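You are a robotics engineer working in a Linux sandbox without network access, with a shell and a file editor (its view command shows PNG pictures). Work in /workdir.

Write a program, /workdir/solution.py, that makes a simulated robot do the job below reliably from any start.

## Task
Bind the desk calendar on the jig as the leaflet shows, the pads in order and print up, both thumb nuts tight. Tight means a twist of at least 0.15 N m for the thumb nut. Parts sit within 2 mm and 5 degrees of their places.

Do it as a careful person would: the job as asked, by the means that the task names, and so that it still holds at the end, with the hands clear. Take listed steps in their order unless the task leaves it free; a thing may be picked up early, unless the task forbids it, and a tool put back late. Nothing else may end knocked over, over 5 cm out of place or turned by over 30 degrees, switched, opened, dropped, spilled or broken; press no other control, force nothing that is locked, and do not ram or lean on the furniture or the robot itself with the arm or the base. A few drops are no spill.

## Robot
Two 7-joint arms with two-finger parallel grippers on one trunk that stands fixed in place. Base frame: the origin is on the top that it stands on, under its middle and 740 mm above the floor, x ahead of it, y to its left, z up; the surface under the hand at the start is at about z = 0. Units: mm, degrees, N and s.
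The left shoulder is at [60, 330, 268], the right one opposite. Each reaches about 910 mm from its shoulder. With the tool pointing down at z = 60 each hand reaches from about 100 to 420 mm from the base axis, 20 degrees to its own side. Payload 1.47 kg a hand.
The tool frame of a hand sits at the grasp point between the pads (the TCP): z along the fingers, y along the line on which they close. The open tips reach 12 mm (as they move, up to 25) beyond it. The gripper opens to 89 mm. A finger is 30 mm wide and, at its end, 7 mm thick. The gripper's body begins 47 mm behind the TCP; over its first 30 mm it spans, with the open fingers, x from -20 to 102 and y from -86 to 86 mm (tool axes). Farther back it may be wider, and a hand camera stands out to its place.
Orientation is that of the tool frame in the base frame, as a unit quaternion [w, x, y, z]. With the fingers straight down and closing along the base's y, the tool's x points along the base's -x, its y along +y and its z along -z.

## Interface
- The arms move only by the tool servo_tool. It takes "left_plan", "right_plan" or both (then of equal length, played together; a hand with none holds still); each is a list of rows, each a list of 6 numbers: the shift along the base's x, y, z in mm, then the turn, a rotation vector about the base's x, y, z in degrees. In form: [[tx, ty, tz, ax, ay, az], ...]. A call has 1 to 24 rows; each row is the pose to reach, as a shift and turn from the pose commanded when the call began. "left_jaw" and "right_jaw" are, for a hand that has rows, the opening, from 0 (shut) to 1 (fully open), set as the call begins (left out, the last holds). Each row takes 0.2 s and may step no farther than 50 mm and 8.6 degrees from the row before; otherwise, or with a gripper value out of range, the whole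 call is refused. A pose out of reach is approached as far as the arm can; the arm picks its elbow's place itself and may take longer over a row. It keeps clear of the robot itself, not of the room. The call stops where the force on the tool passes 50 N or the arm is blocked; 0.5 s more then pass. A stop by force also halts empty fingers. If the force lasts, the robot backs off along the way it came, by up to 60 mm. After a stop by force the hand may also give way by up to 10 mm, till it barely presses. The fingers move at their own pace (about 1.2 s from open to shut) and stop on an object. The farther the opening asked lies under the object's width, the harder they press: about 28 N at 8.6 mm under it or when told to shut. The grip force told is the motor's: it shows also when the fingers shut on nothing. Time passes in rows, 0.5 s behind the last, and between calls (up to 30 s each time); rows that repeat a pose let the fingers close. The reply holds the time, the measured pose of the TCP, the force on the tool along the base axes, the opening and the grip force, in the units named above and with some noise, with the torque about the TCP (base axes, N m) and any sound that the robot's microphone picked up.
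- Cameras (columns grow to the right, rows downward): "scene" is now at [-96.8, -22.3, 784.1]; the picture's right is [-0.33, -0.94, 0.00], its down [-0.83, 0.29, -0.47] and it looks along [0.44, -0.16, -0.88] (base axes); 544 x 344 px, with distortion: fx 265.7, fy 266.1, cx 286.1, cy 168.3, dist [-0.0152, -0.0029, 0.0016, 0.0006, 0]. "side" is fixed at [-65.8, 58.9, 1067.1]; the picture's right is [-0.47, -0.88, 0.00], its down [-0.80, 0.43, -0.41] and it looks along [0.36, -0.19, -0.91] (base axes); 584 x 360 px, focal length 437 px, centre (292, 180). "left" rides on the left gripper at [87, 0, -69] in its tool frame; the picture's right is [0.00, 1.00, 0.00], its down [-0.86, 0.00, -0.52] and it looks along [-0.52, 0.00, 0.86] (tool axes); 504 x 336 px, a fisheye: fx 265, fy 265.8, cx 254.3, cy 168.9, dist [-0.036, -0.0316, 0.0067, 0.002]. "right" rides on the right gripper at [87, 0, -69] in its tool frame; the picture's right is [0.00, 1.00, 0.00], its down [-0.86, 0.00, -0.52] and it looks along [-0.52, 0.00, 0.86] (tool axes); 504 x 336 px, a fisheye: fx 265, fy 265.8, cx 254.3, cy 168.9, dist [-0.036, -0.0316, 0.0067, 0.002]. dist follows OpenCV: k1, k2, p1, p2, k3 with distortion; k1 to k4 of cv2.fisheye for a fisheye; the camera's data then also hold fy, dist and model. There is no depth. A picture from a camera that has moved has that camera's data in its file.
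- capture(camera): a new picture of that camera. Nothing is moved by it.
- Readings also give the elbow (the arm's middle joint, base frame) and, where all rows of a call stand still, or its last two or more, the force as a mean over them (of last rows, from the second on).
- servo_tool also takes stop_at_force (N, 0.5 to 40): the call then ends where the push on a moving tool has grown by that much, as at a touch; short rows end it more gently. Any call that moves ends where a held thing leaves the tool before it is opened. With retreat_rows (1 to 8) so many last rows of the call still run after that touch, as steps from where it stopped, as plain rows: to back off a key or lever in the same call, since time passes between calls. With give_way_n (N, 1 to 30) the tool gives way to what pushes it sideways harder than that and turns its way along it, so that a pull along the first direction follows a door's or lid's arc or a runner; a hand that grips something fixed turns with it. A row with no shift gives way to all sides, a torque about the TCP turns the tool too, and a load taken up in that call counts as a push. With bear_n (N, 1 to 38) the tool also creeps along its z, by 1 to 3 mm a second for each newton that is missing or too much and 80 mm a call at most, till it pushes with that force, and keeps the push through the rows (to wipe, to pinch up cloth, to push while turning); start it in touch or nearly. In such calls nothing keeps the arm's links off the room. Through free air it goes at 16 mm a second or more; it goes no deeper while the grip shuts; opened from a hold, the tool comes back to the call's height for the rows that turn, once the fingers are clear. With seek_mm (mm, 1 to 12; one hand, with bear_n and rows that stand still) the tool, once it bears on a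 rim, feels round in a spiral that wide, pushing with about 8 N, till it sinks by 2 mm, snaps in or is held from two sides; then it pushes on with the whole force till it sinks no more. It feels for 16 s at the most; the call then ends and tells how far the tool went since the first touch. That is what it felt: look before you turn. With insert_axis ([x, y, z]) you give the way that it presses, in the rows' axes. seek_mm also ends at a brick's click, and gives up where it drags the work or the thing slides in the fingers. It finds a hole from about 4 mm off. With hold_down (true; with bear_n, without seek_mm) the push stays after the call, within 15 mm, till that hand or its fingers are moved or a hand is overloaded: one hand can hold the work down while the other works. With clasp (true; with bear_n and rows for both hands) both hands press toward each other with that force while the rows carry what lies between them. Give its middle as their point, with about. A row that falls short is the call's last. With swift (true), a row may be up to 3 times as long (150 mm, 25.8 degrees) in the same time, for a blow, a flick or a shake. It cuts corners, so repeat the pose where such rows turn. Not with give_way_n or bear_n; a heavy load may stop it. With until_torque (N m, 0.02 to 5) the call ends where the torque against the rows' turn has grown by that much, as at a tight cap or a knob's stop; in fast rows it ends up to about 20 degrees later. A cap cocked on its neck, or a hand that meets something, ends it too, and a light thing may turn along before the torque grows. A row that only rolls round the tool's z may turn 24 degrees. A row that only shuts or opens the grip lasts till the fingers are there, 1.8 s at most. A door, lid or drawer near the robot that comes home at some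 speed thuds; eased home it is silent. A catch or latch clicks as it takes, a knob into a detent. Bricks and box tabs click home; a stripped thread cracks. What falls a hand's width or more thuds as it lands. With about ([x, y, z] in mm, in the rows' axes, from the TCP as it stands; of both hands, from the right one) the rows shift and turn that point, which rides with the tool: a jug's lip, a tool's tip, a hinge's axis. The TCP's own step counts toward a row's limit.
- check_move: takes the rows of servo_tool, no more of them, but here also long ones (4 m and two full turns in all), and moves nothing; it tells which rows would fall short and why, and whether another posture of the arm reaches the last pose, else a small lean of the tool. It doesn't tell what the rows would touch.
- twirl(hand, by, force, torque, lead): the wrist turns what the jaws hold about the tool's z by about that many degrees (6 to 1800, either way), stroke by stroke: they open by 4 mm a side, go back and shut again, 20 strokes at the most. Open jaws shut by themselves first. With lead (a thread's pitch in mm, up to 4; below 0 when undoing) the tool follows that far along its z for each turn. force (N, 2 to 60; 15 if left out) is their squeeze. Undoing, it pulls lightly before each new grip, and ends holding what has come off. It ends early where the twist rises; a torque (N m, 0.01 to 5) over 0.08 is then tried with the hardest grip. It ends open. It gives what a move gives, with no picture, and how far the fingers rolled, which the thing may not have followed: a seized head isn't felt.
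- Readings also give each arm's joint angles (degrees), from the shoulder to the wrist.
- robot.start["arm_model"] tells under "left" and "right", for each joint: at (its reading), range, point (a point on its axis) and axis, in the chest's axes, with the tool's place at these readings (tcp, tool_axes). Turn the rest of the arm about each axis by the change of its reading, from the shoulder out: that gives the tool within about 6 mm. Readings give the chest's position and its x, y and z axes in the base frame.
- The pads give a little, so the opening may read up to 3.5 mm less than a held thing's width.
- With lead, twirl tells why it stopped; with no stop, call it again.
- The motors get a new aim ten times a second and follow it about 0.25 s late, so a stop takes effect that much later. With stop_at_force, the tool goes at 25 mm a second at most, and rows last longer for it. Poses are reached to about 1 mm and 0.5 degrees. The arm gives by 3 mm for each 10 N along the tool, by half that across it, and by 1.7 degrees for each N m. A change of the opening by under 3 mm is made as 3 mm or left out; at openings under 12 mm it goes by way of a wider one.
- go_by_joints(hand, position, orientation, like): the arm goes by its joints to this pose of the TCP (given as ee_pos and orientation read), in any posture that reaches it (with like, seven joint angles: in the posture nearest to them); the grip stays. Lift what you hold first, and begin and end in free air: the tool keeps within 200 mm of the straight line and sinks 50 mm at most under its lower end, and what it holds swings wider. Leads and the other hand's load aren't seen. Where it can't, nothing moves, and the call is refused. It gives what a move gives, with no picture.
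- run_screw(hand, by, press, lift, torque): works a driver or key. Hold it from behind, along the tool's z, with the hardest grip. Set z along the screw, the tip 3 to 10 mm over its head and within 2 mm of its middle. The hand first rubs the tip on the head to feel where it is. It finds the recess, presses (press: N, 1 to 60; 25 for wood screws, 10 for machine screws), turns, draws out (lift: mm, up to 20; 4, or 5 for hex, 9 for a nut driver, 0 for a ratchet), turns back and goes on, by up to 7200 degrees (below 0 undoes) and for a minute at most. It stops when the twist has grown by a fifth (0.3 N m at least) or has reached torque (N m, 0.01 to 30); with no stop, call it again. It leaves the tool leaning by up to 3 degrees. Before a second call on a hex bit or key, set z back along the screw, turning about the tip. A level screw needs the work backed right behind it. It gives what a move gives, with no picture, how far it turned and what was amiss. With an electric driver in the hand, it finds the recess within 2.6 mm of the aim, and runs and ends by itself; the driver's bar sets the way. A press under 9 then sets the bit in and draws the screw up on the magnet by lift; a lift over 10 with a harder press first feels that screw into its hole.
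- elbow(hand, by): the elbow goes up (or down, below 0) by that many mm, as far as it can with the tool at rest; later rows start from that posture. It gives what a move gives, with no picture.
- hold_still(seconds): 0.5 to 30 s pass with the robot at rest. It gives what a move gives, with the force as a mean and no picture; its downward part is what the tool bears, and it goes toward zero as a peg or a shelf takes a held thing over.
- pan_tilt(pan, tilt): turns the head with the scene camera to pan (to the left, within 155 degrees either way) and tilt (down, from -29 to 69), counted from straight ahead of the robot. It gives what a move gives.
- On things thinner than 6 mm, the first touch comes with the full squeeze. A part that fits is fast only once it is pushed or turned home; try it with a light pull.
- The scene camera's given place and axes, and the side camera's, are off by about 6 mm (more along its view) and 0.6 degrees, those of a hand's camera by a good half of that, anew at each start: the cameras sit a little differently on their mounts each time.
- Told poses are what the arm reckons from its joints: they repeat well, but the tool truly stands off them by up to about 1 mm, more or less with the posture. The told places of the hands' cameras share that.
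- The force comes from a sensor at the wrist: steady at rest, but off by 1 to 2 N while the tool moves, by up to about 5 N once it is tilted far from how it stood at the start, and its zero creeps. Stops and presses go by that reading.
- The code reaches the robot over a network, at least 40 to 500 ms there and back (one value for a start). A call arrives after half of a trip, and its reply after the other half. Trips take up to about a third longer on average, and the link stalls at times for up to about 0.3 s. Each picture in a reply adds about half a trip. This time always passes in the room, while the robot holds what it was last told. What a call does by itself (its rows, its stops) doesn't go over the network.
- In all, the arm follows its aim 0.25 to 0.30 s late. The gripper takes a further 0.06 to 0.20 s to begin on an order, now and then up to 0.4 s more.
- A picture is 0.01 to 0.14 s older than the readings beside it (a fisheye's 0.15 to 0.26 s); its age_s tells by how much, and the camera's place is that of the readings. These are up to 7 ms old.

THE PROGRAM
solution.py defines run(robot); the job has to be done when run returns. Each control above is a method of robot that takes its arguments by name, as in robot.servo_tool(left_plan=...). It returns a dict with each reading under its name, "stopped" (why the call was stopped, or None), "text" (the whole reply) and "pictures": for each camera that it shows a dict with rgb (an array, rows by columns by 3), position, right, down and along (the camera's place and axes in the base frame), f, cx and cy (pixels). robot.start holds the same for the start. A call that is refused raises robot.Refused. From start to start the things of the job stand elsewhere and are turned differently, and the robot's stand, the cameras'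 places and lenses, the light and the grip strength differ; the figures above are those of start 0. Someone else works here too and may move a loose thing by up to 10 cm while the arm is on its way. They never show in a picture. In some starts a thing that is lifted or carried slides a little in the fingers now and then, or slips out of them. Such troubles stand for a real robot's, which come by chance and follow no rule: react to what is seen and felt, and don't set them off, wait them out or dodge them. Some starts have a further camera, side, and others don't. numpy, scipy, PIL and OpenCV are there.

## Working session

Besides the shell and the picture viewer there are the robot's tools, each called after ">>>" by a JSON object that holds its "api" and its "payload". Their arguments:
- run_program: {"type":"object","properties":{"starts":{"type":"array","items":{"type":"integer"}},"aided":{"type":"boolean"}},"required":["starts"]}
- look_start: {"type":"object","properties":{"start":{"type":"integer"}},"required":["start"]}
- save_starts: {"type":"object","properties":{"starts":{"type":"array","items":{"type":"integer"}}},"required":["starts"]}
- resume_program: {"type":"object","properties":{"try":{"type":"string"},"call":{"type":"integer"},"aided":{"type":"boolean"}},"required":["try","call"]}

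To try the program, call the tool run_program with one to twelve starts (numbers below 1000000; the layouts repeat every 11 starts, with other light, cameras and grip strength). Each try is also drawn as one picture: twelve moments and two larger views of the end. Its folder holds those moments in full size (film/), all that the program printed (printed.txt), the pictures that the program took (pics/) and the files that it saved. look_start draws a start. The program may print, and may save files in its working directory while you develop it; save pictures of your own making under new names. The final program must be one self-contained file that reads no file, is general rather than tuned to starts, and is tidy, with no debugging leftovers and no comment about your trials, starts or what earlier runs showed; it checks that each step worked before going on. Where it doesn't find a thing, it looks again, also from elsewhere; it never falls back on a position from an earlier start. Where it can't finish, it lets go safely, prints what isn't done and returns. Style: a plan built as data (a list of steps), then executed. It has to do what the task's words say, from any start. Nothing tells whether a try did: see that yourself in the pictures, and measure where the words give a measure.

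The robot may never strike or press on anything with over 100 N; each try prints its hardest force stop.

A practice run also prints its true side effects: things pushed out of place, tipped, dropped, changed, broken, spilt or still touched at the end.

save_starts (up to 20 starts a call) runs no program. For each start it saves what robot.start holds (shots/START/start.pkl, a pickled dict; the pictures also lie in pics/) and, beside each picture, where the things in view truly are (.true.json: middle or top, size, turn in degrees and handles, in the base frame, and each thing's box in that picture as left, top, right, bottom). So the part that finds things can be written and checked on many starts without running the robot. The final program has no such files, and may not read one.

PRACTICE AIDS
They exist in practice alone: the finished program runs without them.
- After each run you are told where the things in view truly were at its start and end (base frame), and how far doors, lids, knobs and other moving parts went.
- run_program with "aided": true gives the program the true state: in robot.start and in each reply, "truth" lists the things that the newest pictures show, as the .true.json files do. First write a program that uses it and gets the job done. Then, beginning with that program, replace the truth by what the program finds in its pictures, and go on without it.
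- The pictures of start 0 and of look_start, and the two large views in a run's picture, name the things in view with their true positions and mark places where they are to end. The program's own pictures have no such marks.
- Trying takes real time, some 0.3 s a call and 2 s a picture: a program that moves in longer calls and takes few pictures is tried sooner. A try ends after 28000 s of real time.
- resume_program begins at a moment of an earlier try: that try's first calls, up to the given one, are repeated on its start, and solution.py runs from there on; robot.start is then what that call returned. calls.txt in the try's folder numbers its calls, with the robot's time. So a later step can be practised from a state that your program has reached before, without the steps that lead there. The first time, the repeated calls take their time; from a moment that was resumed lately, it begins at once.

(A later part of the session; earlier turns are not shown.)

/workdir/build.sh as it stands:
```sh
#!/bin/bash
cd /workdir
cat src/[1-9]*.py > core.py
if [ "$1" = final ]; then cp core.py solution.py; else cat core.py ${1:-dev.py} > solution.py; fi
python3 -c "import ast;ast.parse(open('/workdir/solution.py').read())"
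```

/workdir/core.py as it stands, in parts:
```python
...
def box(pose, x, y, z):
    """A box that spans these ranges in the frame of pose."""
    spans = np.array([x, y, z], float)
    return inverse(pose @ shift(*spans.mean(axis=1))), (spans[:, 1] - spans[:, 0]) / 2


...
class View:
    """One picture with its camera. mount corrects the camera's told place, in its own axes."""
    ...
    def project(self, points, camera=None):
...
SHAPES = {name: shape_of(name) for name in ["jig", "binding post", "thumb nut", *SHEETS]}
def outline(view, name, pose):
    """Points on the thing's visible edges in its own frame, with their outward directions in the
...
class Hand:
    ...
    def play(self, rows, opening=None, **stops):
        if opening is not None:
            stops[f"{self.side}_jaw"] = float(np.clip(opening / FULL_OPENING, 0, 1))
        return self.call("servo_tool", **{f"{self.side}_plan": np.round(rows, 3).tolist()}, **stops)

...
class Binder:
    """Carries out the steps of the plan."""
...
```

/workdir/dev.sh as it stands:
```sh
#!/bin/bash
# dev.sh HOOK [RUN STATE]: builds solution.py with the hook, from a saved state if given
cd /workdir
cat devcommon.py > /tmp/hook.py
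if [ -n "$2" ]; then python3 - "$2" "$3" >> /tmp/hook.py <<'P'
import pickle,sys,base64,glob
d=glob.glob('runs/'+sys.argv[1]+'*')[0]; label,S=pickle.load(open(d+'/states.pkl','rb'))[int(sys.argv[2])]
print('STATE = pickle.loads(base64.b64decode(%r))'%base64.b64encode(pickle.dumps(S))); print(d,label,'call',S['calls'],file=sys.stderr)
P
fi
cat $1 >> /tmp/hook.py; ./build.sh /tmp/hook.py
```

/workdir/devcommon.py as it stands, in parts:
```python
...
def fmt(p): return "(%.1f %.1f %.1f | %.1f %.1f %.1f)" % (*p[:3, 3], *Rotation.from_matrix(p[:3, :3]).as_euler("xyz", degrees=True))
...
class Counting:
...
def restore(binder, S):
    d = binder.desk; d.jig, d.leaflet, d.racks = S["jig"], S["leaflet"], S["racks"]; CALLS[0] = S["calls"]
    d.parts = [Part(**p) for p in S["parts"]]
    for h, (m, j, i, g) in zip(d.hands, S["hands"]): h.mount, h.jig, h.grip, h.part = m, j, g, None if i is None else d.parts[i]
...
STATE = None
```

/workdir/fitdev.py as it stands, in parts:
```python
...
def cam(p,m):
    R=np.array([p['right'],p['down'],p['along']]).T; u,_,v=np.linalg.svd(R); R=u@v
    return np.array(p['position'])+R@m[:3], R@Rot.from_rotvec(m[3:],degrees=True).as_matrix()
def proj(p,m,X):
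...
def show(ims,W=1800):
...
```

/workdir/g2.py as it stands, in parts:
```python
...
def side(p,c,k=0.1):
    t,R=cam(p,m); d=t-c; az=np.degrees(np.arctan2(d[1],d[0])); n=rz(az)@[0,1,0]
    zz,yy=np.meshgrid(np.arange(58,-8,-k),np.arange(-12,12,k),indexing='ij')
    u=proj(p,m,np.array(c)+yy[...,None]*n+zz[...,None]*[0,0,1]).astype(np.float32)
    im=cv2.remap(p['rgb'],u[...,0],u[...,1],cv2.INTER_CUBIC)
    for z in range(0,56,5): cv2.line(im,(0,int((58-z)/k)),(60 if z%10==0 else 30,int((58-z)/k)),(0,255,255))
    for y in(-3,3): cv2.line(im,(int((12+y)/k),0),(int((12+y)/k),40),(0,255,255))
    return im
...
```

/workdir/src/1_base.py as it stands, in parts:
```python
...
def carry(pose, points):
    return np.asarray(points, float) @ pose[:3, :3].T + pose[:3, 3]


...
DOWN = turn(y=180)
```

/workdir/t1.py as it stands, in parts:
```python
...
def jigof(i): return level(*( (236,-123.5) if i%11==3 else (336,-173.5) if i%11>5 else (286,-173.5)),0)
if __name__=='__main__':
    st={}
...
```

```bash
cd /workdir; awk '/===== 0/{f=1} /===== 6/{f=0} f' runs/010_start0/log.txt | cut -c1-230
```

```text
===== 0 ('bind', 'binding post', 0) call 60 cpu 57
    choose binding post (395.6 -103.7 -0.1 | 0.0 0.0 55.1) ('left', np.float64(1.0), '(398.5 -99.6 54.7 | 0.0 -0.0 55.1)', [-45.0, -28.0, 0.0, 143.0, 0.0, 65.0, -0.0])
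61 139s go_by l   -> (397.7 -100.1 149.5 | 0.3 -0.2 55.0) F [-0.7, 0.3, -0.6] M [-0.03, -0.1, -0.01] o 89.0 
62 capture {'camera': 'left'} view 23
    seen binding post (394.1 -102.5 -0.0 | 0.0 0.0 56.1) grain 0.85 sup 0.98
63 142s servo l (4, [-0.8, 1.8, -59.7, -0.3, -0.2, 1.1]) {'left_jaw': 0.23258426966292134} -> (397.6 -97.6 89.5 | -0.1 0.2 56.1) F [-0.4, 0.5, -0.5] M [-0.07, -0.05, 0.0] o 20.8 
64 capture {'camera': 'left'} view 24
    seen thumb nut (276.3 20.2 0.1 | 0.0 0.0 0.0) grain 0.95 sup 1.00
    seen binding post (393.7 -102.4 -0.2 | 0.0 0.0 55.4) grain 0.64 sup 1.00
65 143s servo l (2, [-1.1, -0.6, -9.9, 0.3, 0.0, -0.7])  -> (396.7 -98.4 80.6 | -0.1 0.2 55.5) F [-0.2, 0.5, -0.4] M [-0.07, -0.02, 0.0] o 20.8 
66 144s servo l (2, [-0.2, 0.2, -1.0, 0.3, 0.0, -0.2])  -> (396.4 -98.4 79.5 | -0.0 -0.3 55.5) F [-0.5, 0.6, -0.4] M [-0.08, -0.07, 0.0] o 20.8 
67 147s servo l (8, [0.1, 0.2, -24.9, -0.2, 0.2, -0.2]) {'stop_at_force': 6.0} -> (396.4 -98.4 54.1 | -0.0 -0.3 55.1) F [-0.4, 0.3, -0.5] M [-0.04, -0.06, 0.0] o 20.8 
68 149s servo l (5, [0.0, 0.0, 0.0, 0.0, 0.0, 0.0]) {'left_jaw': 0.0} -> (396.5 -98.4 54.1 | -0.2 0.2 55.1) F [-0.3, 0.6, -0.5] M [-0.08, -0.05, 0.0] o 6.1 
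69 151s servo l (6, [0.0, 0.0, 25.0, 0.0, 0.0, 0.0])  -> (396.2 -98.0 79.5 | -0.2 0.2 55.1) F [-0.2, 0.7, -0.5] M [-0.1, -0.02, -0.01] o 6.1 
70 capture {'camera': 'left'} view 25
    fit inspect binding post (392.8 -102.0 25.1 | -1.2 0.7 54.5) d [-0.53 -0.08 -0.05 -1.3  -0.59 -0.91] shown 0.71 sup 1.00 open 0.00 miss 0.24
71 153s servo l (4, [0.0, 0.0, 70.5, 0.0, 0.0, 0.0])  -> (395.9 -98.1 150.4 | 0.1 -0.1 55.1) F [-0.2, 0.4, -0.6] M [-0.05, -0.04, 0.0] o 6.1 
72 155s go_by l   -> (304.9 -129.5 149.3 | 1.1 -0.5 0.7) F [0.1, 0.3, -0.7] M [-0.04, 0.01, 0.01] o 6.1 
73 capture {'camera': 'left'} view 26
    fit inspect binding post (300.7 -127.1 94.4 | -0.5 0.6 0.5) d [ 0.43  0.78 -0.48 -0.6   0.57  0.51] shown 0.65 sup 1.00 open 0.00 miss 0.25
===== 1 ('set_post',) call 73 cpu 58
74 158s servo l (5, [-0.9, -21.8, -56.4, 0.5, -0.6, -0.5])  -> (303.9 -151.5 93.7 | 1.4 -1.0 0.3) F [-0.2, 0.5, -0.7] M [-0.07, -0.04, 0.0] o 6.1 
75 160s servo l (12, [0.0, 0.0, -16.0, 0.0, 0.0, 0.0]) {'stop_at_force': 3.0} -> (304.2 -152.2 84.2 | 1.4 -1.0 0.4) F [-0.2, 0.3, -0.2] M [-0.06, -0.04, 0.0] o 6.1 stopped in row 9 (left hand): the force on the tool changed by as 
    text: left joints allow a turn about the tool's z of: [90.0, -320.0] | stopped in row 9 (left hand): the force on the tool changed by as much as was asked; the commanded pose now lies on the row's line, as far along as the too
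76 capture {'camera': 'left'} view 27
    fit set_post jig (286.6 -173.2 0.0 | 0.1 -0.2 0.1) d [ 0.15  0.09  0.02  0.15 -0.17  0.08] shown 0.94 sup 1.00 open 1.00 miss 0.19
    fit set_post binding post (299.7 -149.4 30.0 | 0.3 0.3 -0.1) d [-0.83  0.17  0.    0.58  0.2  -0.43] shown 0.71 sup 0.99 open 0.00 miss 0.21
77 162s servo l (2, [0.0, 0.0, 2.7, 0.0, 0.0, 0.0])  -> (304.0 -151.9 87.4 | 1.4 -1.0 0.4) F [-0.3, 0.5, -0.5] M [-0.06, -0.05, 0.0] o 6.1 
78 163s servo l (4, [0.5, 20.9, -0.5, -0.1, -0.4, 0.2])  -> (304.7 -130.6 86.5 | 1.7 -1.7 0.3) F [-0.1, 0.4, -0.5] M [-0.05, -0.03, 0.0] o 6.1 
79 165s servo l (2, [-0.2, -0.4, 0.4, -0.5, 0.2, 0.3])  -> (304.5 -130.8 87.3 | 0.9 -1.4 0.8) F [-0.3, 0.6, -0.4] M [-0.08, -0.04, 0.0] o 6.1 
80 166s servo l (2, [-0.0, -0.2, -0.4, 0.3, -0.1, -0.1])  -> (304.4 -131.0 86.1 | 1.4 -1.6 0.3) F [-0.2, 0.2, -0.5] M [-0.03, -0.03, -0.01] o 6.1 
81 167s servo l (2, [0.1, 0.0, 0.8, -0.1, 0.1, 0.3])  -> (304.2 -131.1 87.2 | 0.9 -1.5 0.8) F [-0.3, 0.4, -0.7] M [-0.05, -0.05, 0.0] o 6.1 
82 169s servo l (12, [0.0, 0.0, -10.0, 0.0, 0.0, 0.0]) {'stop_at_force': 3.0} -> (304.5 -131.3 83.9 | 1.0 -1.5 0.8) F [0.1, 0.4, -0.3] M [-0.01, -0.02, 0.0] o 6.1 stopped in row 7 (left hand): the force on the tool changed by as m
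    text: left joints allow a turn about the tool's z of: [100.0, -330.0] | stopped in row 7 (left hand): the force on the tool changed by as much as was asked; the commanded pose now lies on the row's line, as far along as the to
83 170s servo l (2, [0.0, 0.0, 3.0, 0.0, 0.0, 0.0])  -> (304.3 -131.3 87.0 | 0.9 -1.5 0.8) F [-0.1, 0.2, -0.8] M [-0.03, -0.03, 0.0] o 6.1 
84 172s servo l (2, [0.9, 0.3, -0.1, 0.3, 0.0, -0.1])  -> (305.4 -131.8 86.7 | 1.6 -1.2 0.8) F [-0.5, 0.1, -0.6] M [-0.01, -0.07, 0.0] o 6.1 
85 173s servo l (2, [-0.2, 0.8, 0.2, -0.4, -0.3, -0.1])  -> (305.3 -130.2 86.5 | 1.3 -1.7 0.6) F [-0.3, 0.2, -0.4] M [-0.03, -0.05, 0.0] o 6.1 
86 174s servo l (2, [-0.1, -0.8, 0.4, -0.0, 0.2, 0.1])  -> (304.9 -131.3 87.5 | 1.3 -1.7 0.6) F [-0.3, 0.4, -0.7] M [-0.05, -0.04, -0.01] o 6.1 
87 175s servo l (2, [0.3, 0.3, -0.6, -0.0, 0.2, 0.1])  -> (305.9 -130.6 86.3 | 0.9 -1.0 0.6) F [-0.4, 0.2, -0.8] M [-0.02, -0.06, 0.0] o 6.1 
88 178s servo l (12, [0.0, 0.0, -10.0, 0.0, 0.0, 0.0]) {'stop_at_force': 3.0} -> (305.7 -130.5 80.1 | 0.9 -1.0 0.6) F [-0.2, 0.1, 0.1] M [-0.02, -0.04, 0.01] o 6.1 stopped in row 11 (left hand): the force on the tool changed by as
    text: left joints allow a turn about the tool's z of: [100.0, -330.0] | stopped in row 11 (left hand): the force on the tool changed by as much as was asked; the commanded pose now lies on the row's line, as far along as the t
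89 180s servo l (5, [0.0, 0.0, 0.0, 0.0, 0.0, 0.0]) {'left_jaw': 0.23258426966292134} -> (305.7 -130.5 80.1 | 0.9 -1.0 0.6) F [-0.3, 0.3, -0.4] M [-0.02, -0.04, 0.01] o 20.8 
90 182s servo l (7, [0.0, 0.0, 45.0, 0.0, 0.0, 0.0])  -> (305.3 -130.7 125.2 | 0.9 -1.0 0.6) F [-0.4, 0.4, -0.5] M [-0.05, -0.06, 0.0] o 20.8 
===== 2 ('bind', 'binding post', 1) call 90 cpu 58
    choose binding post (386.8 -260.8 -0.2 | 0.0 0.0 13.9) ('left', np.float64(1.0), '(391.6 -259.6 54.7 | 0.0 0.0 13.9)', [-45.0, -28.0, 0.0, 143.0, 0.0, 65.0, -0.0])
91 184s servo l (2, [0.0, 0.0, 24.8, 0.0, 0.0, 0.0])  -> (305.2 -130.9 150.2 | 0.8 -1.0 0.6) F [-0.6, 0.3, -0.7] M [-0.03, -0.09, 0.0] o 20.8 
92 186s go_by l   -> (391.7 -259.0 149.1 | 0.1 0.2 13.6) F [-0.2, 0.2, -0.6] M [-0.03, -0.03, 0.0] o 20.8 
93 capture {'camera': 'left'} view 28
    seen binding post (385.4 -260.0 -0.1 | 0.0 0.0 15.8) grain 0.85 sup 1.00
94 188s servo l (4, [-1.5, 0.4, -59.4, -0.1, -0.2, 2.2]) {'left_jaw': 0.23258426966292134} -> (390.5 -259.3 90.2 | -0.1 -0.2 16.1) F [-0.3, 0.4, -0.3] M [-0.06, -0.04, 0.0] o 20.8 
95 capture {'camera': 'left'} view 29
    seen binding post (385.0 -260.0 -0.3 | 0.0 0.0 13.4) grain 0.64 sup 0.99
96 190s servo l (3, [-0.7, 0.5, -10.7, 0.1, 0.2, -2.7])  -> (389.6 -258.4 79.5 | 0.1 0.2 13.2) F [-0.3, 0.5, -0.1] M [-0.07, -0.05, 0.01] o 20.8 
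97 191s servo l (2, [0.2, -0.4, 0.0, -0.1, -0.2, 0.2])  -> (389.5 -259.5 79.5 | -0.3 -0.2 13.7) F [-0.5, 0.3, -0.3] M [-0.04, -0.07, 0.0] o 20.8 
98 192s servo l (2, [0.3, 0.7, 0.0, 0.2, 0.3, -0.3])  -> (390.0 -258.5 79.7 | -0.3 -0.2 13.2) F [-0.5, 0.2, -0.4] M [-0.02, -0.07, 0.0] o 20.8 
99 194s servo l (2, [-0.2, -0.3, -0.2, 0.2, 0.3, 0.2])  -> (389.9 -258.9 79.7 | 0.1 0.2 13.2) F [-0.3, 0.3, -0.3] M [-0.04, -0.04, 0.0] o 20.8 
100 196s servo l (8, [-0.1, 0.1, -25.2, -0.1, -0.2, 0.2]) {'stop_at_force': 6.0} -> (389.5 -258.3 54.1 | 0.1 0.2 13.7) F [-0.4, 0.4, -0.1] M [-0.05, -0.05, 0.0] o 20.8 
101 198s servo l (5, [0.0, 0.0, 0.0, 0.0, 0.0, 0.0]) {'left_jaw': 0.0} -> (389.6 -258.4 54.2 | 0.1 0.2 13.7) F [-0.4, 0.5, -0.2] M [-0.06, -0.06, 0.0] o 6.1 
102 200s servo l (6, [0.0, 0.0, 25.0, 0.0, 0.0, 0.0])  -> (389.7 -258.6 80.0 | 0.1 0.2 13.7) F [-0.6, 0.2, -0.9] M [-0.03, -0.09, 0.0] o 6.1 
103 capture {'camera': 'left'} view 30
    fit inspect binding post (384.9 -258.1 24.6 | -1.1 1.5 14.4) d [-0.13  2.11 -0.94 -1.4   1.25  1.04] shown 0.68 sup 0.99 open 0.00 miss 0.33
104 203s servo l (4, [0.0, 0.0, 70.0, 0.0, 0.0, 0.0])  -> (389.5 -258.6 150.0 | 0.2 -0.1 13.7) F [-0.4, 0.3, -0.7] M [-0.05, -0.05, 0.0] o 6.1 
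105 204s go_by l   -> (303.6 -220.1 149.6 | 1.3 -1.4 -0.9) F [-0.7, 1.0, -0.9] M [-0.12, -0.1, -0.01] o 6.1 
106 capture {'camera': 'left'} view 31
    fit inspect binding post (300.4 -218.5 93.8 | -0.9 -0.4 -1.0) d [-0.27 -1.22 -0.27 -0.99 -0.36 -0.81] shown 0.58 sup 0.89 open 0.00 miss 0.39
===== 3 ('set_post',) call 106 cpu 59
107 206s servo l (4, [0.5, 19.4, -55.9, 0.9, 0.4, 1.0])  -> (303.6 -201.8 94.1 | 1.9 -1.0 0.2) F [-0.4, 0.1, -0.2] M [-0.02, -0.06, 0.0] o 6.1 
108 209s servo l (12, [0.0, 0.0, -16.0, 0.0, 0.0, 0.0]) {'stop_at_force': 3.0} -> (303.6 -202.3 84.7 | 1.9 -1.0 0.2) F [-0.2, 0.3, 0.5] M [0.0, -0.04, 0.0] o 6.1 stopped in row 9 (left hand): the force on the tool changed by as mu
    text: left joints allow a turn about the tool's z of: [90.0, -320.0] | stopped in row 9 (left hand): the force on the tool changed by as much as was asked; the commanded pose now lies on the row's line, as far along as the too
109 capture {'camera': 'left'} view 32
    fit set_post jig (286.3 -173.4 0.4 | 0.1 -0.2 0.1) d [-0.09 -0.05  0.44  0.15 -0.16  0.07] shown 0.94 sup 0.98 open 0.97 miss 0.23
    fit set_post binding post (299.5 -199.0 30.4 | 0.3 0.1 0.7) d [-0.54  1.14 -0.01  0.55  0.2   0.49] shown 0.65 sup 0.99 open 0.00 miss 0.26
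110 211s servo l (2, [0.0, 0.0, 2.5, 0.0, 0.0, 0.0])  -> (303.7 -201.4 87.1 | 1.9 -1.0 0.2) F [-0.2, 0.1, -0.4] M [-0.02, -0.03, 0.0] o 6.1 
111 212s servo l (4, [0.4, -20.3, 0.1, -0.1, -0.3, -0.6])  -> (304.5 -222.1 87.5 | 2.0 -1.0 -0.4) F [-0.5, 0.2, -0.5] M [-0.03, -0.08, 0.0] o 6.1 
112 213s servo l (2, [-0.4, 0.4, -0.3, -0.1, -0.3, -0.0])  -> (303.8 -221.7 87.1 | 1.8 -1.5 -0.7) F [-0.4, 0.3, -0.8] M [-0.04, -0.06, 0.0] o 6.1 
113 215s servo l (2, [0.3, 0.0, 0.1, -0.0, 0.2, 0.3])  -> (303.7 -221.8 87.0 | 1.8 -1.5 -0.3) F [-0.4, 0.3, -0.5] M [-0.03, -0.06, 0.0] o 6.1 
114 216s servo l (2, [0.4, 0.1, 0.2, -0.0, 0.2, -0.2])  -> (304.5 -222.1 87.0 | 2.0 -1.0 -0.2) F [-0.4, 0.3, -0.6] M [-0.04, -0.06, -0.01] o 6.1 
115 219s servo l (12, [0.0, 0.0, -10.0, 0.0, 0.0, 0.0]) {'stop_at_force': 3.0} -> (304.9 -221.9 80.5 | 2.0 -1.0 -0.2) F [-0.4, 0.2, 0.2] M [-0.06, -0.07, 0.01] o 6.1 stopped in row 11 (left hand): the force on the tool changed by 
    text: left joints allow a turn about the tool's z of: [90.0, -310.0] | stopped in row 11 (left hand): the force on the tool changed by as much as was asked; the commanded pose now lies on the row's line, as far along as the to
116 221s servo l (5, [0.0, 0.0, 0.0, 0.0, 0.0, 0.0]) {'left_jaw': 0.23258426966292134} -> (304.8 -221.9 80.5 | 2.0 -1.0 -0.2) F [-0.4, 0.4, -0.2] M [-0.05, -0.06, 0.01] o 20.8 
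117 223s servo l (7, [0.0, 0.0, 45.0, 0.0, 0.0, 0.0])  -> (304.6 -221.3 126.2 | 2.0 -1.0 -0.2) F [-0.4, 0.2, -0.3] M [-0.02, -0.05, 0.0] o 20.8 
===== 4 ('bind', 'back board', None) call 117 cpu 60
    choose back board (347.4 -454.9 16.9 | 0.0 0.0 7.3) ('right', np.float64(0.87), '(347.4 -454.9 36.0 | 0.0 -0.0 97.3)', [-19.0, -31.0, 25.0, 142.0, 14.0, 66.0, -12.0])
118 225s servo l (2, [0.0, 0.0, 23.8, 0.0, 0.0, 0.0])  -> (304.7 -221.1 149.5 | 2.0 -1.0 -0.2) F [-0.5, 0.1, -0.6] M [0.0, -0.08, 0.0] o 20.8 
119 228s go_by l   -> (384.7 273.3 230.2 | 0.1 0.2 170.0) F [-0.4, 0.1, -0.5] M [-0.01, -0.05, 0.0] o 20.8 
120 230s go_by r   -> (347.4 -454.6 149.6 | 0.1 0.1 97.5) F [-0.3, -0.1, 0.0] M [0.02, -0.06, 0.0] o 89.0 
121 capture {'camera': 'right'} view 33
    seen back board (346.6 -455.6 16.7 | 0.0 0.0 7.3) grain 0.85 sup 0.99
122 233s servo r (5, [-0.8, -1.0, -78.9, 0.1, -0.1, -0.2]) {'right_jaw': 0.797752808988764} -> (346.8 -455.8 71.0 | -0.1 0.1 97.0) F [-0.1, -0.1, 0.0] M [0.02, -0.03, 0.0] o 70.7 
123 capture {'camera': 'right'} view 34
    seen back board (346.6 -455.9 17.4 | 0.0 0.0 7.3) grain 0.59 sup 1.00
124 235s servo r (2, [-0.2, -0.1, -9.5, 0.1, 0.1, 0.4])  -> (346.3 -456.1 61.4 | -0.1 0.1 97.5) F [-0.1, -0.1, 0.1] M [0.03, -0.04, -0.01] o 70.7 
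125 236s servo r (2, [0.3, 0.2, 0.1, 0.1, 0.1, -0.2])  -> (346.5 -456.2 61.6 | 0.2 -0.1 97.0) F [0.0, 0.0, 0.1] M [0.01, -0.03, -0.01] o 70.7 
126 237s servo r (2, [0.1, 0.3, -0.1, -0.1, -0.2, 0.4])  -> (346.3 -456.1 61.5 | -0.1 0.1 97.5) F [0.0, -0.2, 0.1] M [0.04, -0.02, -0.01] o 70.7 
127 238s servo r (2, [0.3, 0.2, -0.0, 0.1, 0.1, -0.2])  -> (346.7 -455.0 61.5 | -0.1 0.1 97.5) F [-0.1, -0.1, 0.1] M [0.03, -0.03, -0.01] o 70.7 
128 241s servo r (8, [-0.1, -0.9, -25.0, 0.1, 0.1, -0.2]) {'stop_at_force': 6.0} -> (347.1 -456.0 36.0 | -0.2 -0.3 97.1) F [-0.1, -0.1, 0.1] M [0.01, -0.03, -0.01] o 70.7 
129 243s servo r (5, [0.0, 0.0, 0.0, 0.0, 0.0, 0.0]) {'right_jaw': 0.5280898876404494} -> (347.1 -456.0 36.2 | -0.2 -0.3 97.1) F [-0.2, 0.1, 0.6] M [0.04, -0.01, 0.0] o 56.0 
130 245s servo r (6, [0.0, 0.0, 25.0, 0.0, 0.0, 0.0])  -> (347.2 -455.9 61.2 | -0.3 -0.4 97.1) F [-0.2, -0.1, -0.3] M [0.02, -0.04, -0.01] o 56.0 
131 capture {'camera': 'right'} view 35
    fit inspect back board (348.7 -455.0 41.8 | 0.0 -0.4 7.2) d [ 1.97  0.73 -0.58 -0.01 -0.29 -0.1 ] shown 0.80 sup 0.99 open 0.95 miss 0.23
132 248s servo r (5, [0.0, 0.0, 88.8, 0.0, 0.0, 0.0])  -> (346.8 -456.2 150.7 | -0.0 -0.5 97.1) F [0.1, -0.2, 0.2] M [0.03, -0.01, -0.01] o 56.0 
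133 250s go_by r   -> (282.2 -175.1 150.0 | 0.1 -0.6 90.2) F [-0.2, -0.2, -0.1] M [0.04, -0.05, -0.01] o 56.0 
134 capture {'camera': 'right'} view 36
    fit inspect back board (283.4 -174.7 130.8 | 0.3 -0.1 0.2) d [-0.27 -0.35  0.21  0.11 -0.08 -0.05] shown 0.80 sup 0.95 open 0.63 miss 0.36
===== 5 ('thread',) call 134 cpu 61
135 252s servo r (4, [0.3, 0.3, -41.8, -0.3, 0.1, 0.0])  -> (282.2 -174.9 107.5 | 0.5 0.2 90.2) F [0.0, 0.0, 0.0] M [0.0, -0.02, -0.01] o 56.0 
136 capture {'camera': 'right'} view 37
    fit inspect back board (283.3 -174.9 88.8 | -0.3 0.4 0.3) d [ 0.1  -0.12  0.47  0.15  0.06  0.05] shown 0.80 sup 0.94 open 0.71 miss 0.37
137 254s servo r (2, [0.2, 0.3, -7.8, 0.3, -0.4, -0.0])  -> (282.5 -174.8 101.0 | -0.2 -0.2 90.2) F [0.1, 0.0, -0.4] M [0.01, 0.0, -0.01] o 56.0 
138 255s servo r (2, [-0.1, 0.2, -1.3, -0.1, 0.4, -0.0])  -> (282.8 -174.7 98.8 | 0.2 -0.4 90.1) F [-0.1, -0.3, -0.3] M [0.05, -0.02, 0.0] o 56.0 
139 256s servo r (2, [-0.4, 0.1, 0.9, -0.3, -0.1, 0.0])  -> (282.5 -174.6 99.8 | 0.0 0.2 90.1) F [0.0, -0.1, -0.4] M [0.02, -0.01, -0.01] o 56.0 
140 257s servo r (2, [-0.1, -0.0, -0.1, 0.3, 0.1, 0.0])  -> (281.6 -174.4 99.4 | 0.2 -0.4 90.2) F [-0.3, -0.3, -0.4] M [0.05, -0.06, -0.02] o 56.0 
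141 260s servo r (10, [0.0, 0.0, -12.0, 0.0, 0.0, 0.0]) {'stop_at_force': 3.0} -> (281.8 -174.3 87.9 | 0.2 -0.4 90.2) F [-0.1, -0.1, -0.4] M [0.02, -0.03, -0.01] o 56.0 
142 capture {'camera': 'right'} view 38
    fit inspect back board (283.3 -173.5 68.6 | 0.1 -0.0 0.2) d [ 0.27  0.54 -0.58 -0.18 -0.16 -0.02] shown 0.81 sup 0.84 open 0.76 miss 0.42
143 262s servo r (17, [0.0, 0.0, -38.6, 0.0, 0.0, 0.0]) {'stop_at_force': 4.0} -> (282.4 -174.3 86.6 | 0.2 -0.4 90.2) F [-0.2, -0.2, 0.2] M [0.03, -0.05, -0.01] o 56.0 stopped in row 3 (right hand): the force on the tool changed b
    text: right joints allow a turn about the tool's z of: [100.0, -350.0] | stopped in row 3 (right hand): the force on the tool changed by as much as was asked; the commanded pose now lies on the row's line, as far along as the 
144 264s servo r (5, [0.0, 0.0, 0.0, 0.0, 0.0, 0.0]) {'right_jaw': 0.797752808988764} -> (282.4 -174.3 86.5 | 0.2 -0.4 90.2) F [-0.3, -0.1, -0.2] M [0.01, -0.07, -0.01] o 70.7 
145 266s servo r (7, [0.0, 0.0, 45.0, 0.0, 0.0, 0.0])  -> (281.7 -174.0 131.1 | 0.3 -0.2 90.2) F [-0.2, -0.1, -0.1] M [0.02, -0.04, -0.02] o 70.7 
146 capture {'camera': 'right'} view 39
```

View /workdir/runs/010_start0/film.png

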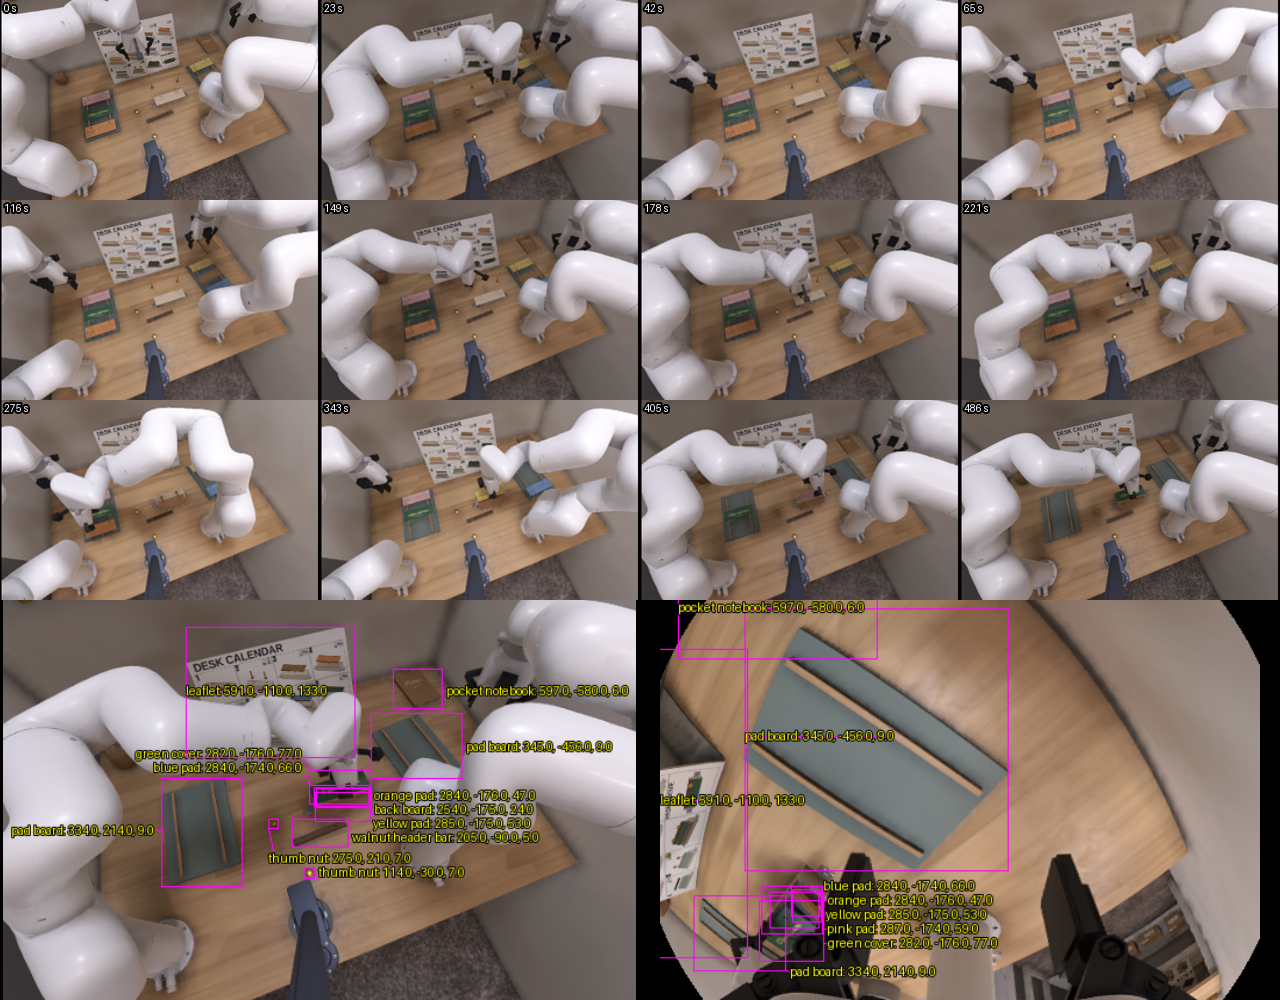

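```bash
cd /workdir && cat > vw.py <<'E'
from t1 import *
import glob,sys
from fitdev import show
def load(run):
    D=pickle.load(open(glob.glob(f'runs/{run}*/views.pkl')[0],'rb')); out=[]
    for n,w in enumerate(D['views']):
        p=w['picture']; side=min(w['hands'],key=lambda h:np.linalg.norm(h[1][:3,3]-p['position']))
        v=View(p,w['balls'],w['leaflet'],D['mounts'][side[0]] if p.get('model')=='fisheye' else np.zeros(6)); v.rgb=p['rgb']; v.side=side[0]; v.hand=side; v.n=n; v.jig=D['jigs'][side[0]]; v.fits=w['fits']; v.parts=w['parts']; out.append(v)
    return out
def paint(v,fits,k=2,box=None,col=(0,255,255)):
    im=cv2.resize(v.rgb,None,fx=k,fy=k,interpolation=cv2.INTER_CUBIC)
    for name,pose in fits:
        for u in v.project(carry(pose,outline(v,name,pose)[0])): cv2.circle(im,tuple(np.round((u+.5)*k-.5).astype(int).tolist()),0 if k<3 else 1,col,-1)
    if box: im=im[int(box[1]*k):int(box[3]*k),int(box[0]*k):int(box[2]*k)].copy()
    cv2.putText(im,str(v.n),(3,16),0,.6,(255,255,255),2); return im
if __name__=='__main__':
    V=load(sys.argv[1]); k=float(sys.argv[2]); box=[int(a) for a in sys.argv[3].split(',')] if sys.argv[3]!='-' else None
    show([paint(V[int(n)],V[int(n)].fits,k,box) for n in sys.argv[4:]],1560)
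E
python3 vw.py 010 2 130,0,380,336 27 32 33 37 38 39
```

```text
(no output)
```

View /tmp/m.png

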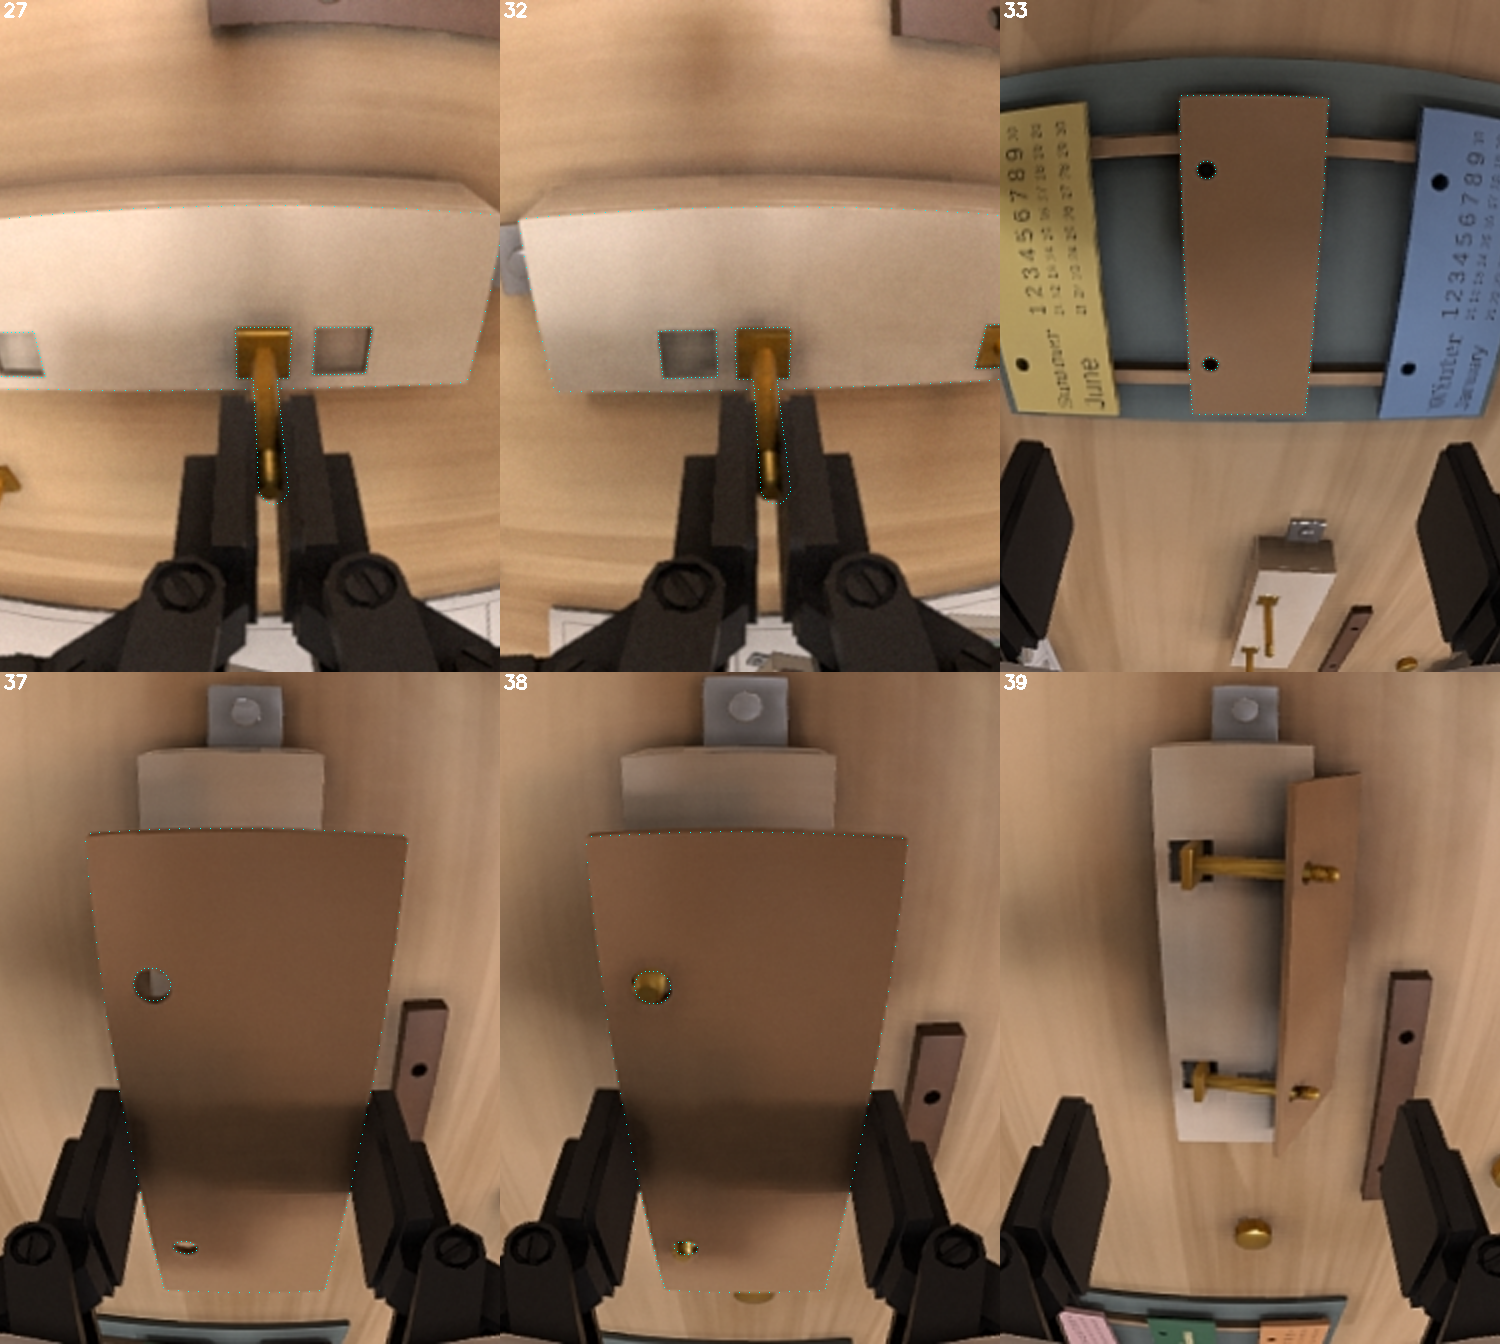

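```bash
cd /workdir && python3 - <<'E'
from vw import *
V=load('010')
ims=[]
for n in (24,29):
    v=V[n]; name,pose=[f for f in v.fits if f[0]=='binding post'][0]
    u=v.project(carry(pose,np.vstack(SHAPES[name][0]))); lo=(u.min(0)-8).astype(int); hi=(u.max(0)+8).astype(int)
    ims+=[paint(v,[],8,(*lo,*hi)),paint(v,[(name,pose)],8,(*lo,*hi))]
ims.append(paint(V[39],[],8,(215,75,310,115)))
ims.append(paint(V[27],[],8,(245,200,285,260)))
ims.append(paint(V[38],[],8,(185,135,225,175)))
ims.append(paint(V[38],[],8,(205,275,245,300)))
show(ims,1500)
E
cat > dev_steps.py <<'E'
def run(robot):
    b = Binder(Counting(robot)); restore(b, STATE); h = b.desk.hands[1]
    for d in ([.25,0,0,0,0,0],)*8 + ([-.25,0,0,0,0,0],)*8 + ([0,.25,0,0,0,0],)*8 + ([0,0,-.25,0,0,0],)*8 + ([0]*6,)*3:
        h.play([d, d]); print(d[:3], fmt(h.pose @ DOWN), h.posture)
    print(h.reading["text"])
E
./dev.sh dev_steps.py 010 5
```

```text
runs/010_start0 ('thread',) call 134
```

View /tmp/m.png

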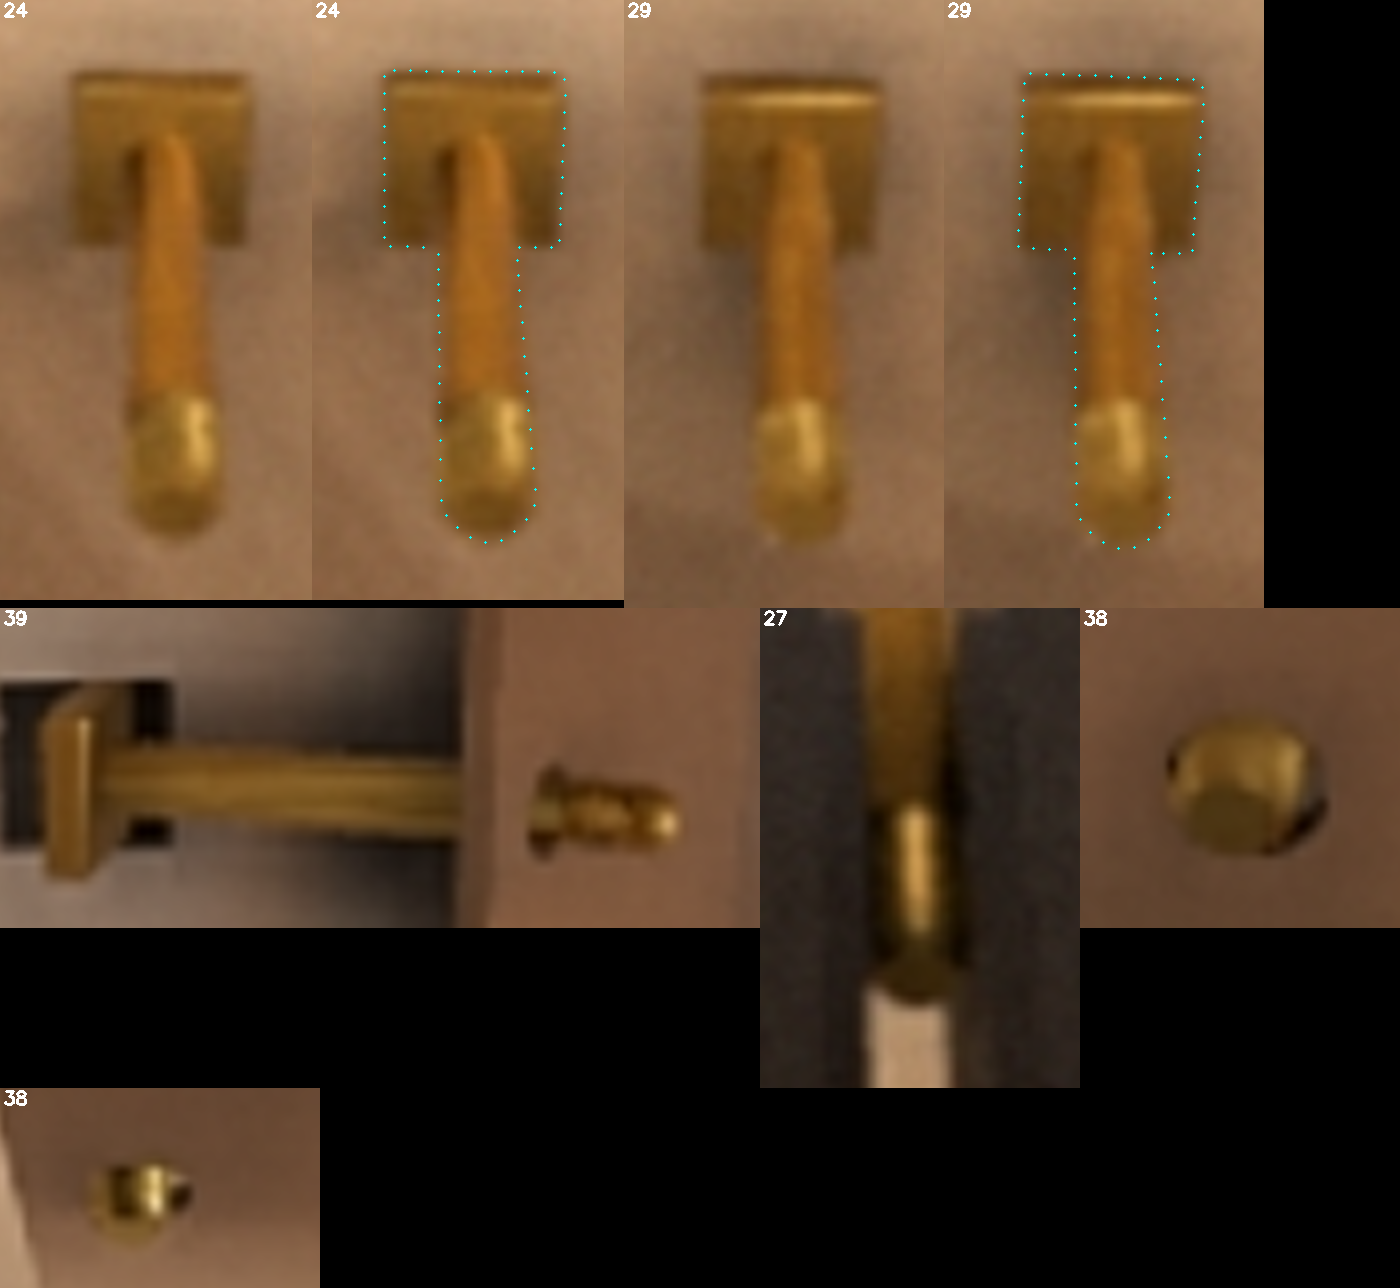

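>>> {"api": "resume_program", "payload": {"try": "010_start0", "call": 134}}

```text
start 0: the program ran to its end; ended at 292 s after 35 calls; force stops 0; side effects: calendar back is still touched; picture: runs/011_start0/film.png
truly, at the start (base frame, mm): back board middle [345.0, -456.0, 19.0], turned -83.0 degrees; orange pad middle [241.0, 215.0, 20.0], turned -91.0 degrees; yellow pad middle [437.0, -444.0, 20.0], turned -83.0 degrees; pink pad middle [427.0, 212.0, 20.0], turned -91.0 degrees; blue pad middle [252.0, -467.0, 20.0], turned -83.0 degrees; green cover middle [334.0, 214.0, 19.0], turned -91.0 degrees; walnut header bar middle [205.0, -90.0, 5.0], turned -87.0 degrees; binding post middle [384.0, -262.0, 25.0], turned -76.0 degrees; binding post middle [393.0, -104.0, 25.0], turned 145.0 degrees; thumb nut middle [114.0, -30.0, 7.0], turned 180.0 degrees; thumb nut middle [275.0, 21.0, 7.0], turned -56.0 degrees; leaflet middle [591.0, -110.0, 133.0], turned -90.0 degrees; pad board middle [345.0, -456.0, 9.0], turned -83.0 degrees; pad board middle [334.0, 214.0, 9.0], turned -91.0 degrees; pocket notebook middle [597.0, -580.0, 6.0], turned -86.0 degrees
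truly, at the end (base frame, mm): back board middle [282.0, -173.0, 130.0], turned -90.0 degrees; orange pad middle [241.0, 215.0, 20.0], turned -91.0 degrees; yellow pad middle [437.0, -444.0, 20.0], turned -83.0 degrees; pink pad middle [427.0, 212.0, 20.0], turned -91.0 degrees; blue pad middle [252.0, -467.0, 20.0], turned -83.0 degrees; green cover middle [334.0, 214.0, 19.0], turned -91.0 degrees; walnut header bar middle [205.0, -90.0, 5.0], turned -87.0 degrees; binding post middle [300.0, -220.0, 51.0], turned -90.0 degrees; binding post middle [300.0, -130.0, 51.0], turned 90.0 degrees; thumb nut middle [114.0, -30.0, 7.0], turned 180.0 degrees; thumb nut middle [275.0, 21.0, 7.0], turned -56.0 degrees; pad board middle [334.0, 214.0, 9.0], turned -91.0 degrees; leaflet middle [591.0, -110.0, 133.0], turned -90.0 degrees; pad board middle [345.0, -456.0, 9.0], turned -83.0 degrees; twine ball middle [627.0, 390.0, 37.0], turned -86.0 degrees; scented candle middle [603.0, 160.0, 600.0], turned -93.0 degrees
-35.6   2.3 161.9   2.2  53.5 122.7]
[0, 0.25, 0] (282.4 -174.3 150.2 | 0.2 -0.5 90.2) [ 32.4 -35.4   2.4 161.7   2.3  53.6 122.8]
[0, 0.25, 0] (282.4 -174.4 150.2 | 0.1 -0.6 90.1) [ 32.4 -35.5   2.4 161.7   2.3  53.6 122.8]
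[0, 0.25, 0] (282.4 -174.4 150.2 | 0.1 -0.6 90.1) [ 32.4 -35.5   2.4 161.7   2.3  53.6 122.8]
[0, 0.25, 0] (282.4 -174.4 150.2 | 0.1 -0.6 90.1) [ 32.4 -35.5   2.4 161.7   2.3  53.6 122.8]
[0, 0.25, 0] (282.4 -174.4 150.2 | 0.1 -0.6 90.1) [ 32.4 -35.5   2.4 161.7   2.3  53.6 122.8]
[0, 0.25, 0] (282.4 -174.4 150.2 | 0.1 -0.6 90.1) [ 32.4 -35.5   2.4 161.7   2.3  53.6 122.8]
[0, 0, -0.25] (282.4 -174.4 150.2 | 0.1 -0.6 90.1) [ 32.4 -35.5   2.4 161.7   2.3  53.6 122.8]
[0, 0, -0.25] (282.6 -173.3 149.2 | 0.1 -0.6 90.1) [ 32.4 -35.1   2.5 161.7   2.3  53.3 122.9]
[0, 0, -0.25] (282.6 -173.3 149.2 | 0.1 -0.6 90.1) [ 32.4 -35.1   2.4 161.7   2.3  53.3 122.9]
[0, 0, -0.25] (282.6 -173.3 149.2 | 0.1 -0.6 90.1) [ 32.4 -35.1   2.4 161.7   2.3  53.3 122.9]
[0, 0, -0.25] (282.6 -173.3 149.2 | 0.1 -0.6 90.1) [ 32.4 -35.1   2.4 161.7   2.3  53.3 122.9]
[0, 0, -0.25] (282.6 -173.3 149.2 | 0.1 -0.6 90.1) [ 32.4 -35.1   2.4 161.7   2.3  53.3 122.9]
[0, 0, -0.25] (282.8 -173.5 147.9 | 0.2 -0.5 90.2) [ 32.4 -35.    2.5 161.8   2.4  53.  122.9]
[0, 0, -0.25] (282.8 -173.4 148.0 | 0.1 -0.6 90.1) [ 32.4 -35.    2.5 161.8   2.3  53.  122.9]
[0, 0, 0] (282.8 -173.4 148.0 | 0.1 -0.6 90.1) [ 32.4 -35.    2.5 161.8   2.3  53.  122.9]
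[0, 0, 0] (282.8 -173.4 148.0 | 0.1 -0.6 90.1) [ 32.4 -35.    2.5 161.8   2.4  53.  122.9]
[0, 0, 0] (282.8 -173.4 148.0 | 0.1 -0.6 90.1) [ 32.4 -35.    2.5 161.8   2.3  53.  122.9]
time: 291.9
left_ee_pos: [384.9, 273.1, 230.2]
left_orientation: [0.001, 0.996, -0.088, 0.002]
left_force: [-0.4, 0.2, -0.3]
left_mean force: [-0.45, 0.22, -0.33]
left_moment: [-0.03, -0.05, 0.01]
left_opening: 20.8
left_grip_force: 0.0
left_joint angles: [-16.5, -30.3, 23.1, 142.5, 12.6, 66.1, -11.6]
left_elbow: [-36.1, 280.1, 545.1]
right_ee_pos: [282.8, -173.4, 148.0]
right_orientation: [-0.003, 0.708, -0.707, -0.004]
right_force: [-0.1, -0.4, -0.6]
right_mean force: [-0.07, -0.28, -0.63]
right_moment: [0.05, -0.03, 0.0]
right_opening: 56.0
right_grip_force: 22.9
right_joint angles: [32.4, -35.0, 2.5, 161.8, 2.3, 53.0, 122.9]
right_elbow: [-46.9, -394.9, 537.9]
right joints allow a turn about the tool's z of: [100.0, -350.0]
chest position: [0.0, 0.1, 268.0]
chest axes: [[1.0, 0.0, 0.0], [0.0, 1.0, 0.0], [0.0, 0.0, 1.0]]
head pan, tilt: [-19.4, 62.0]
```

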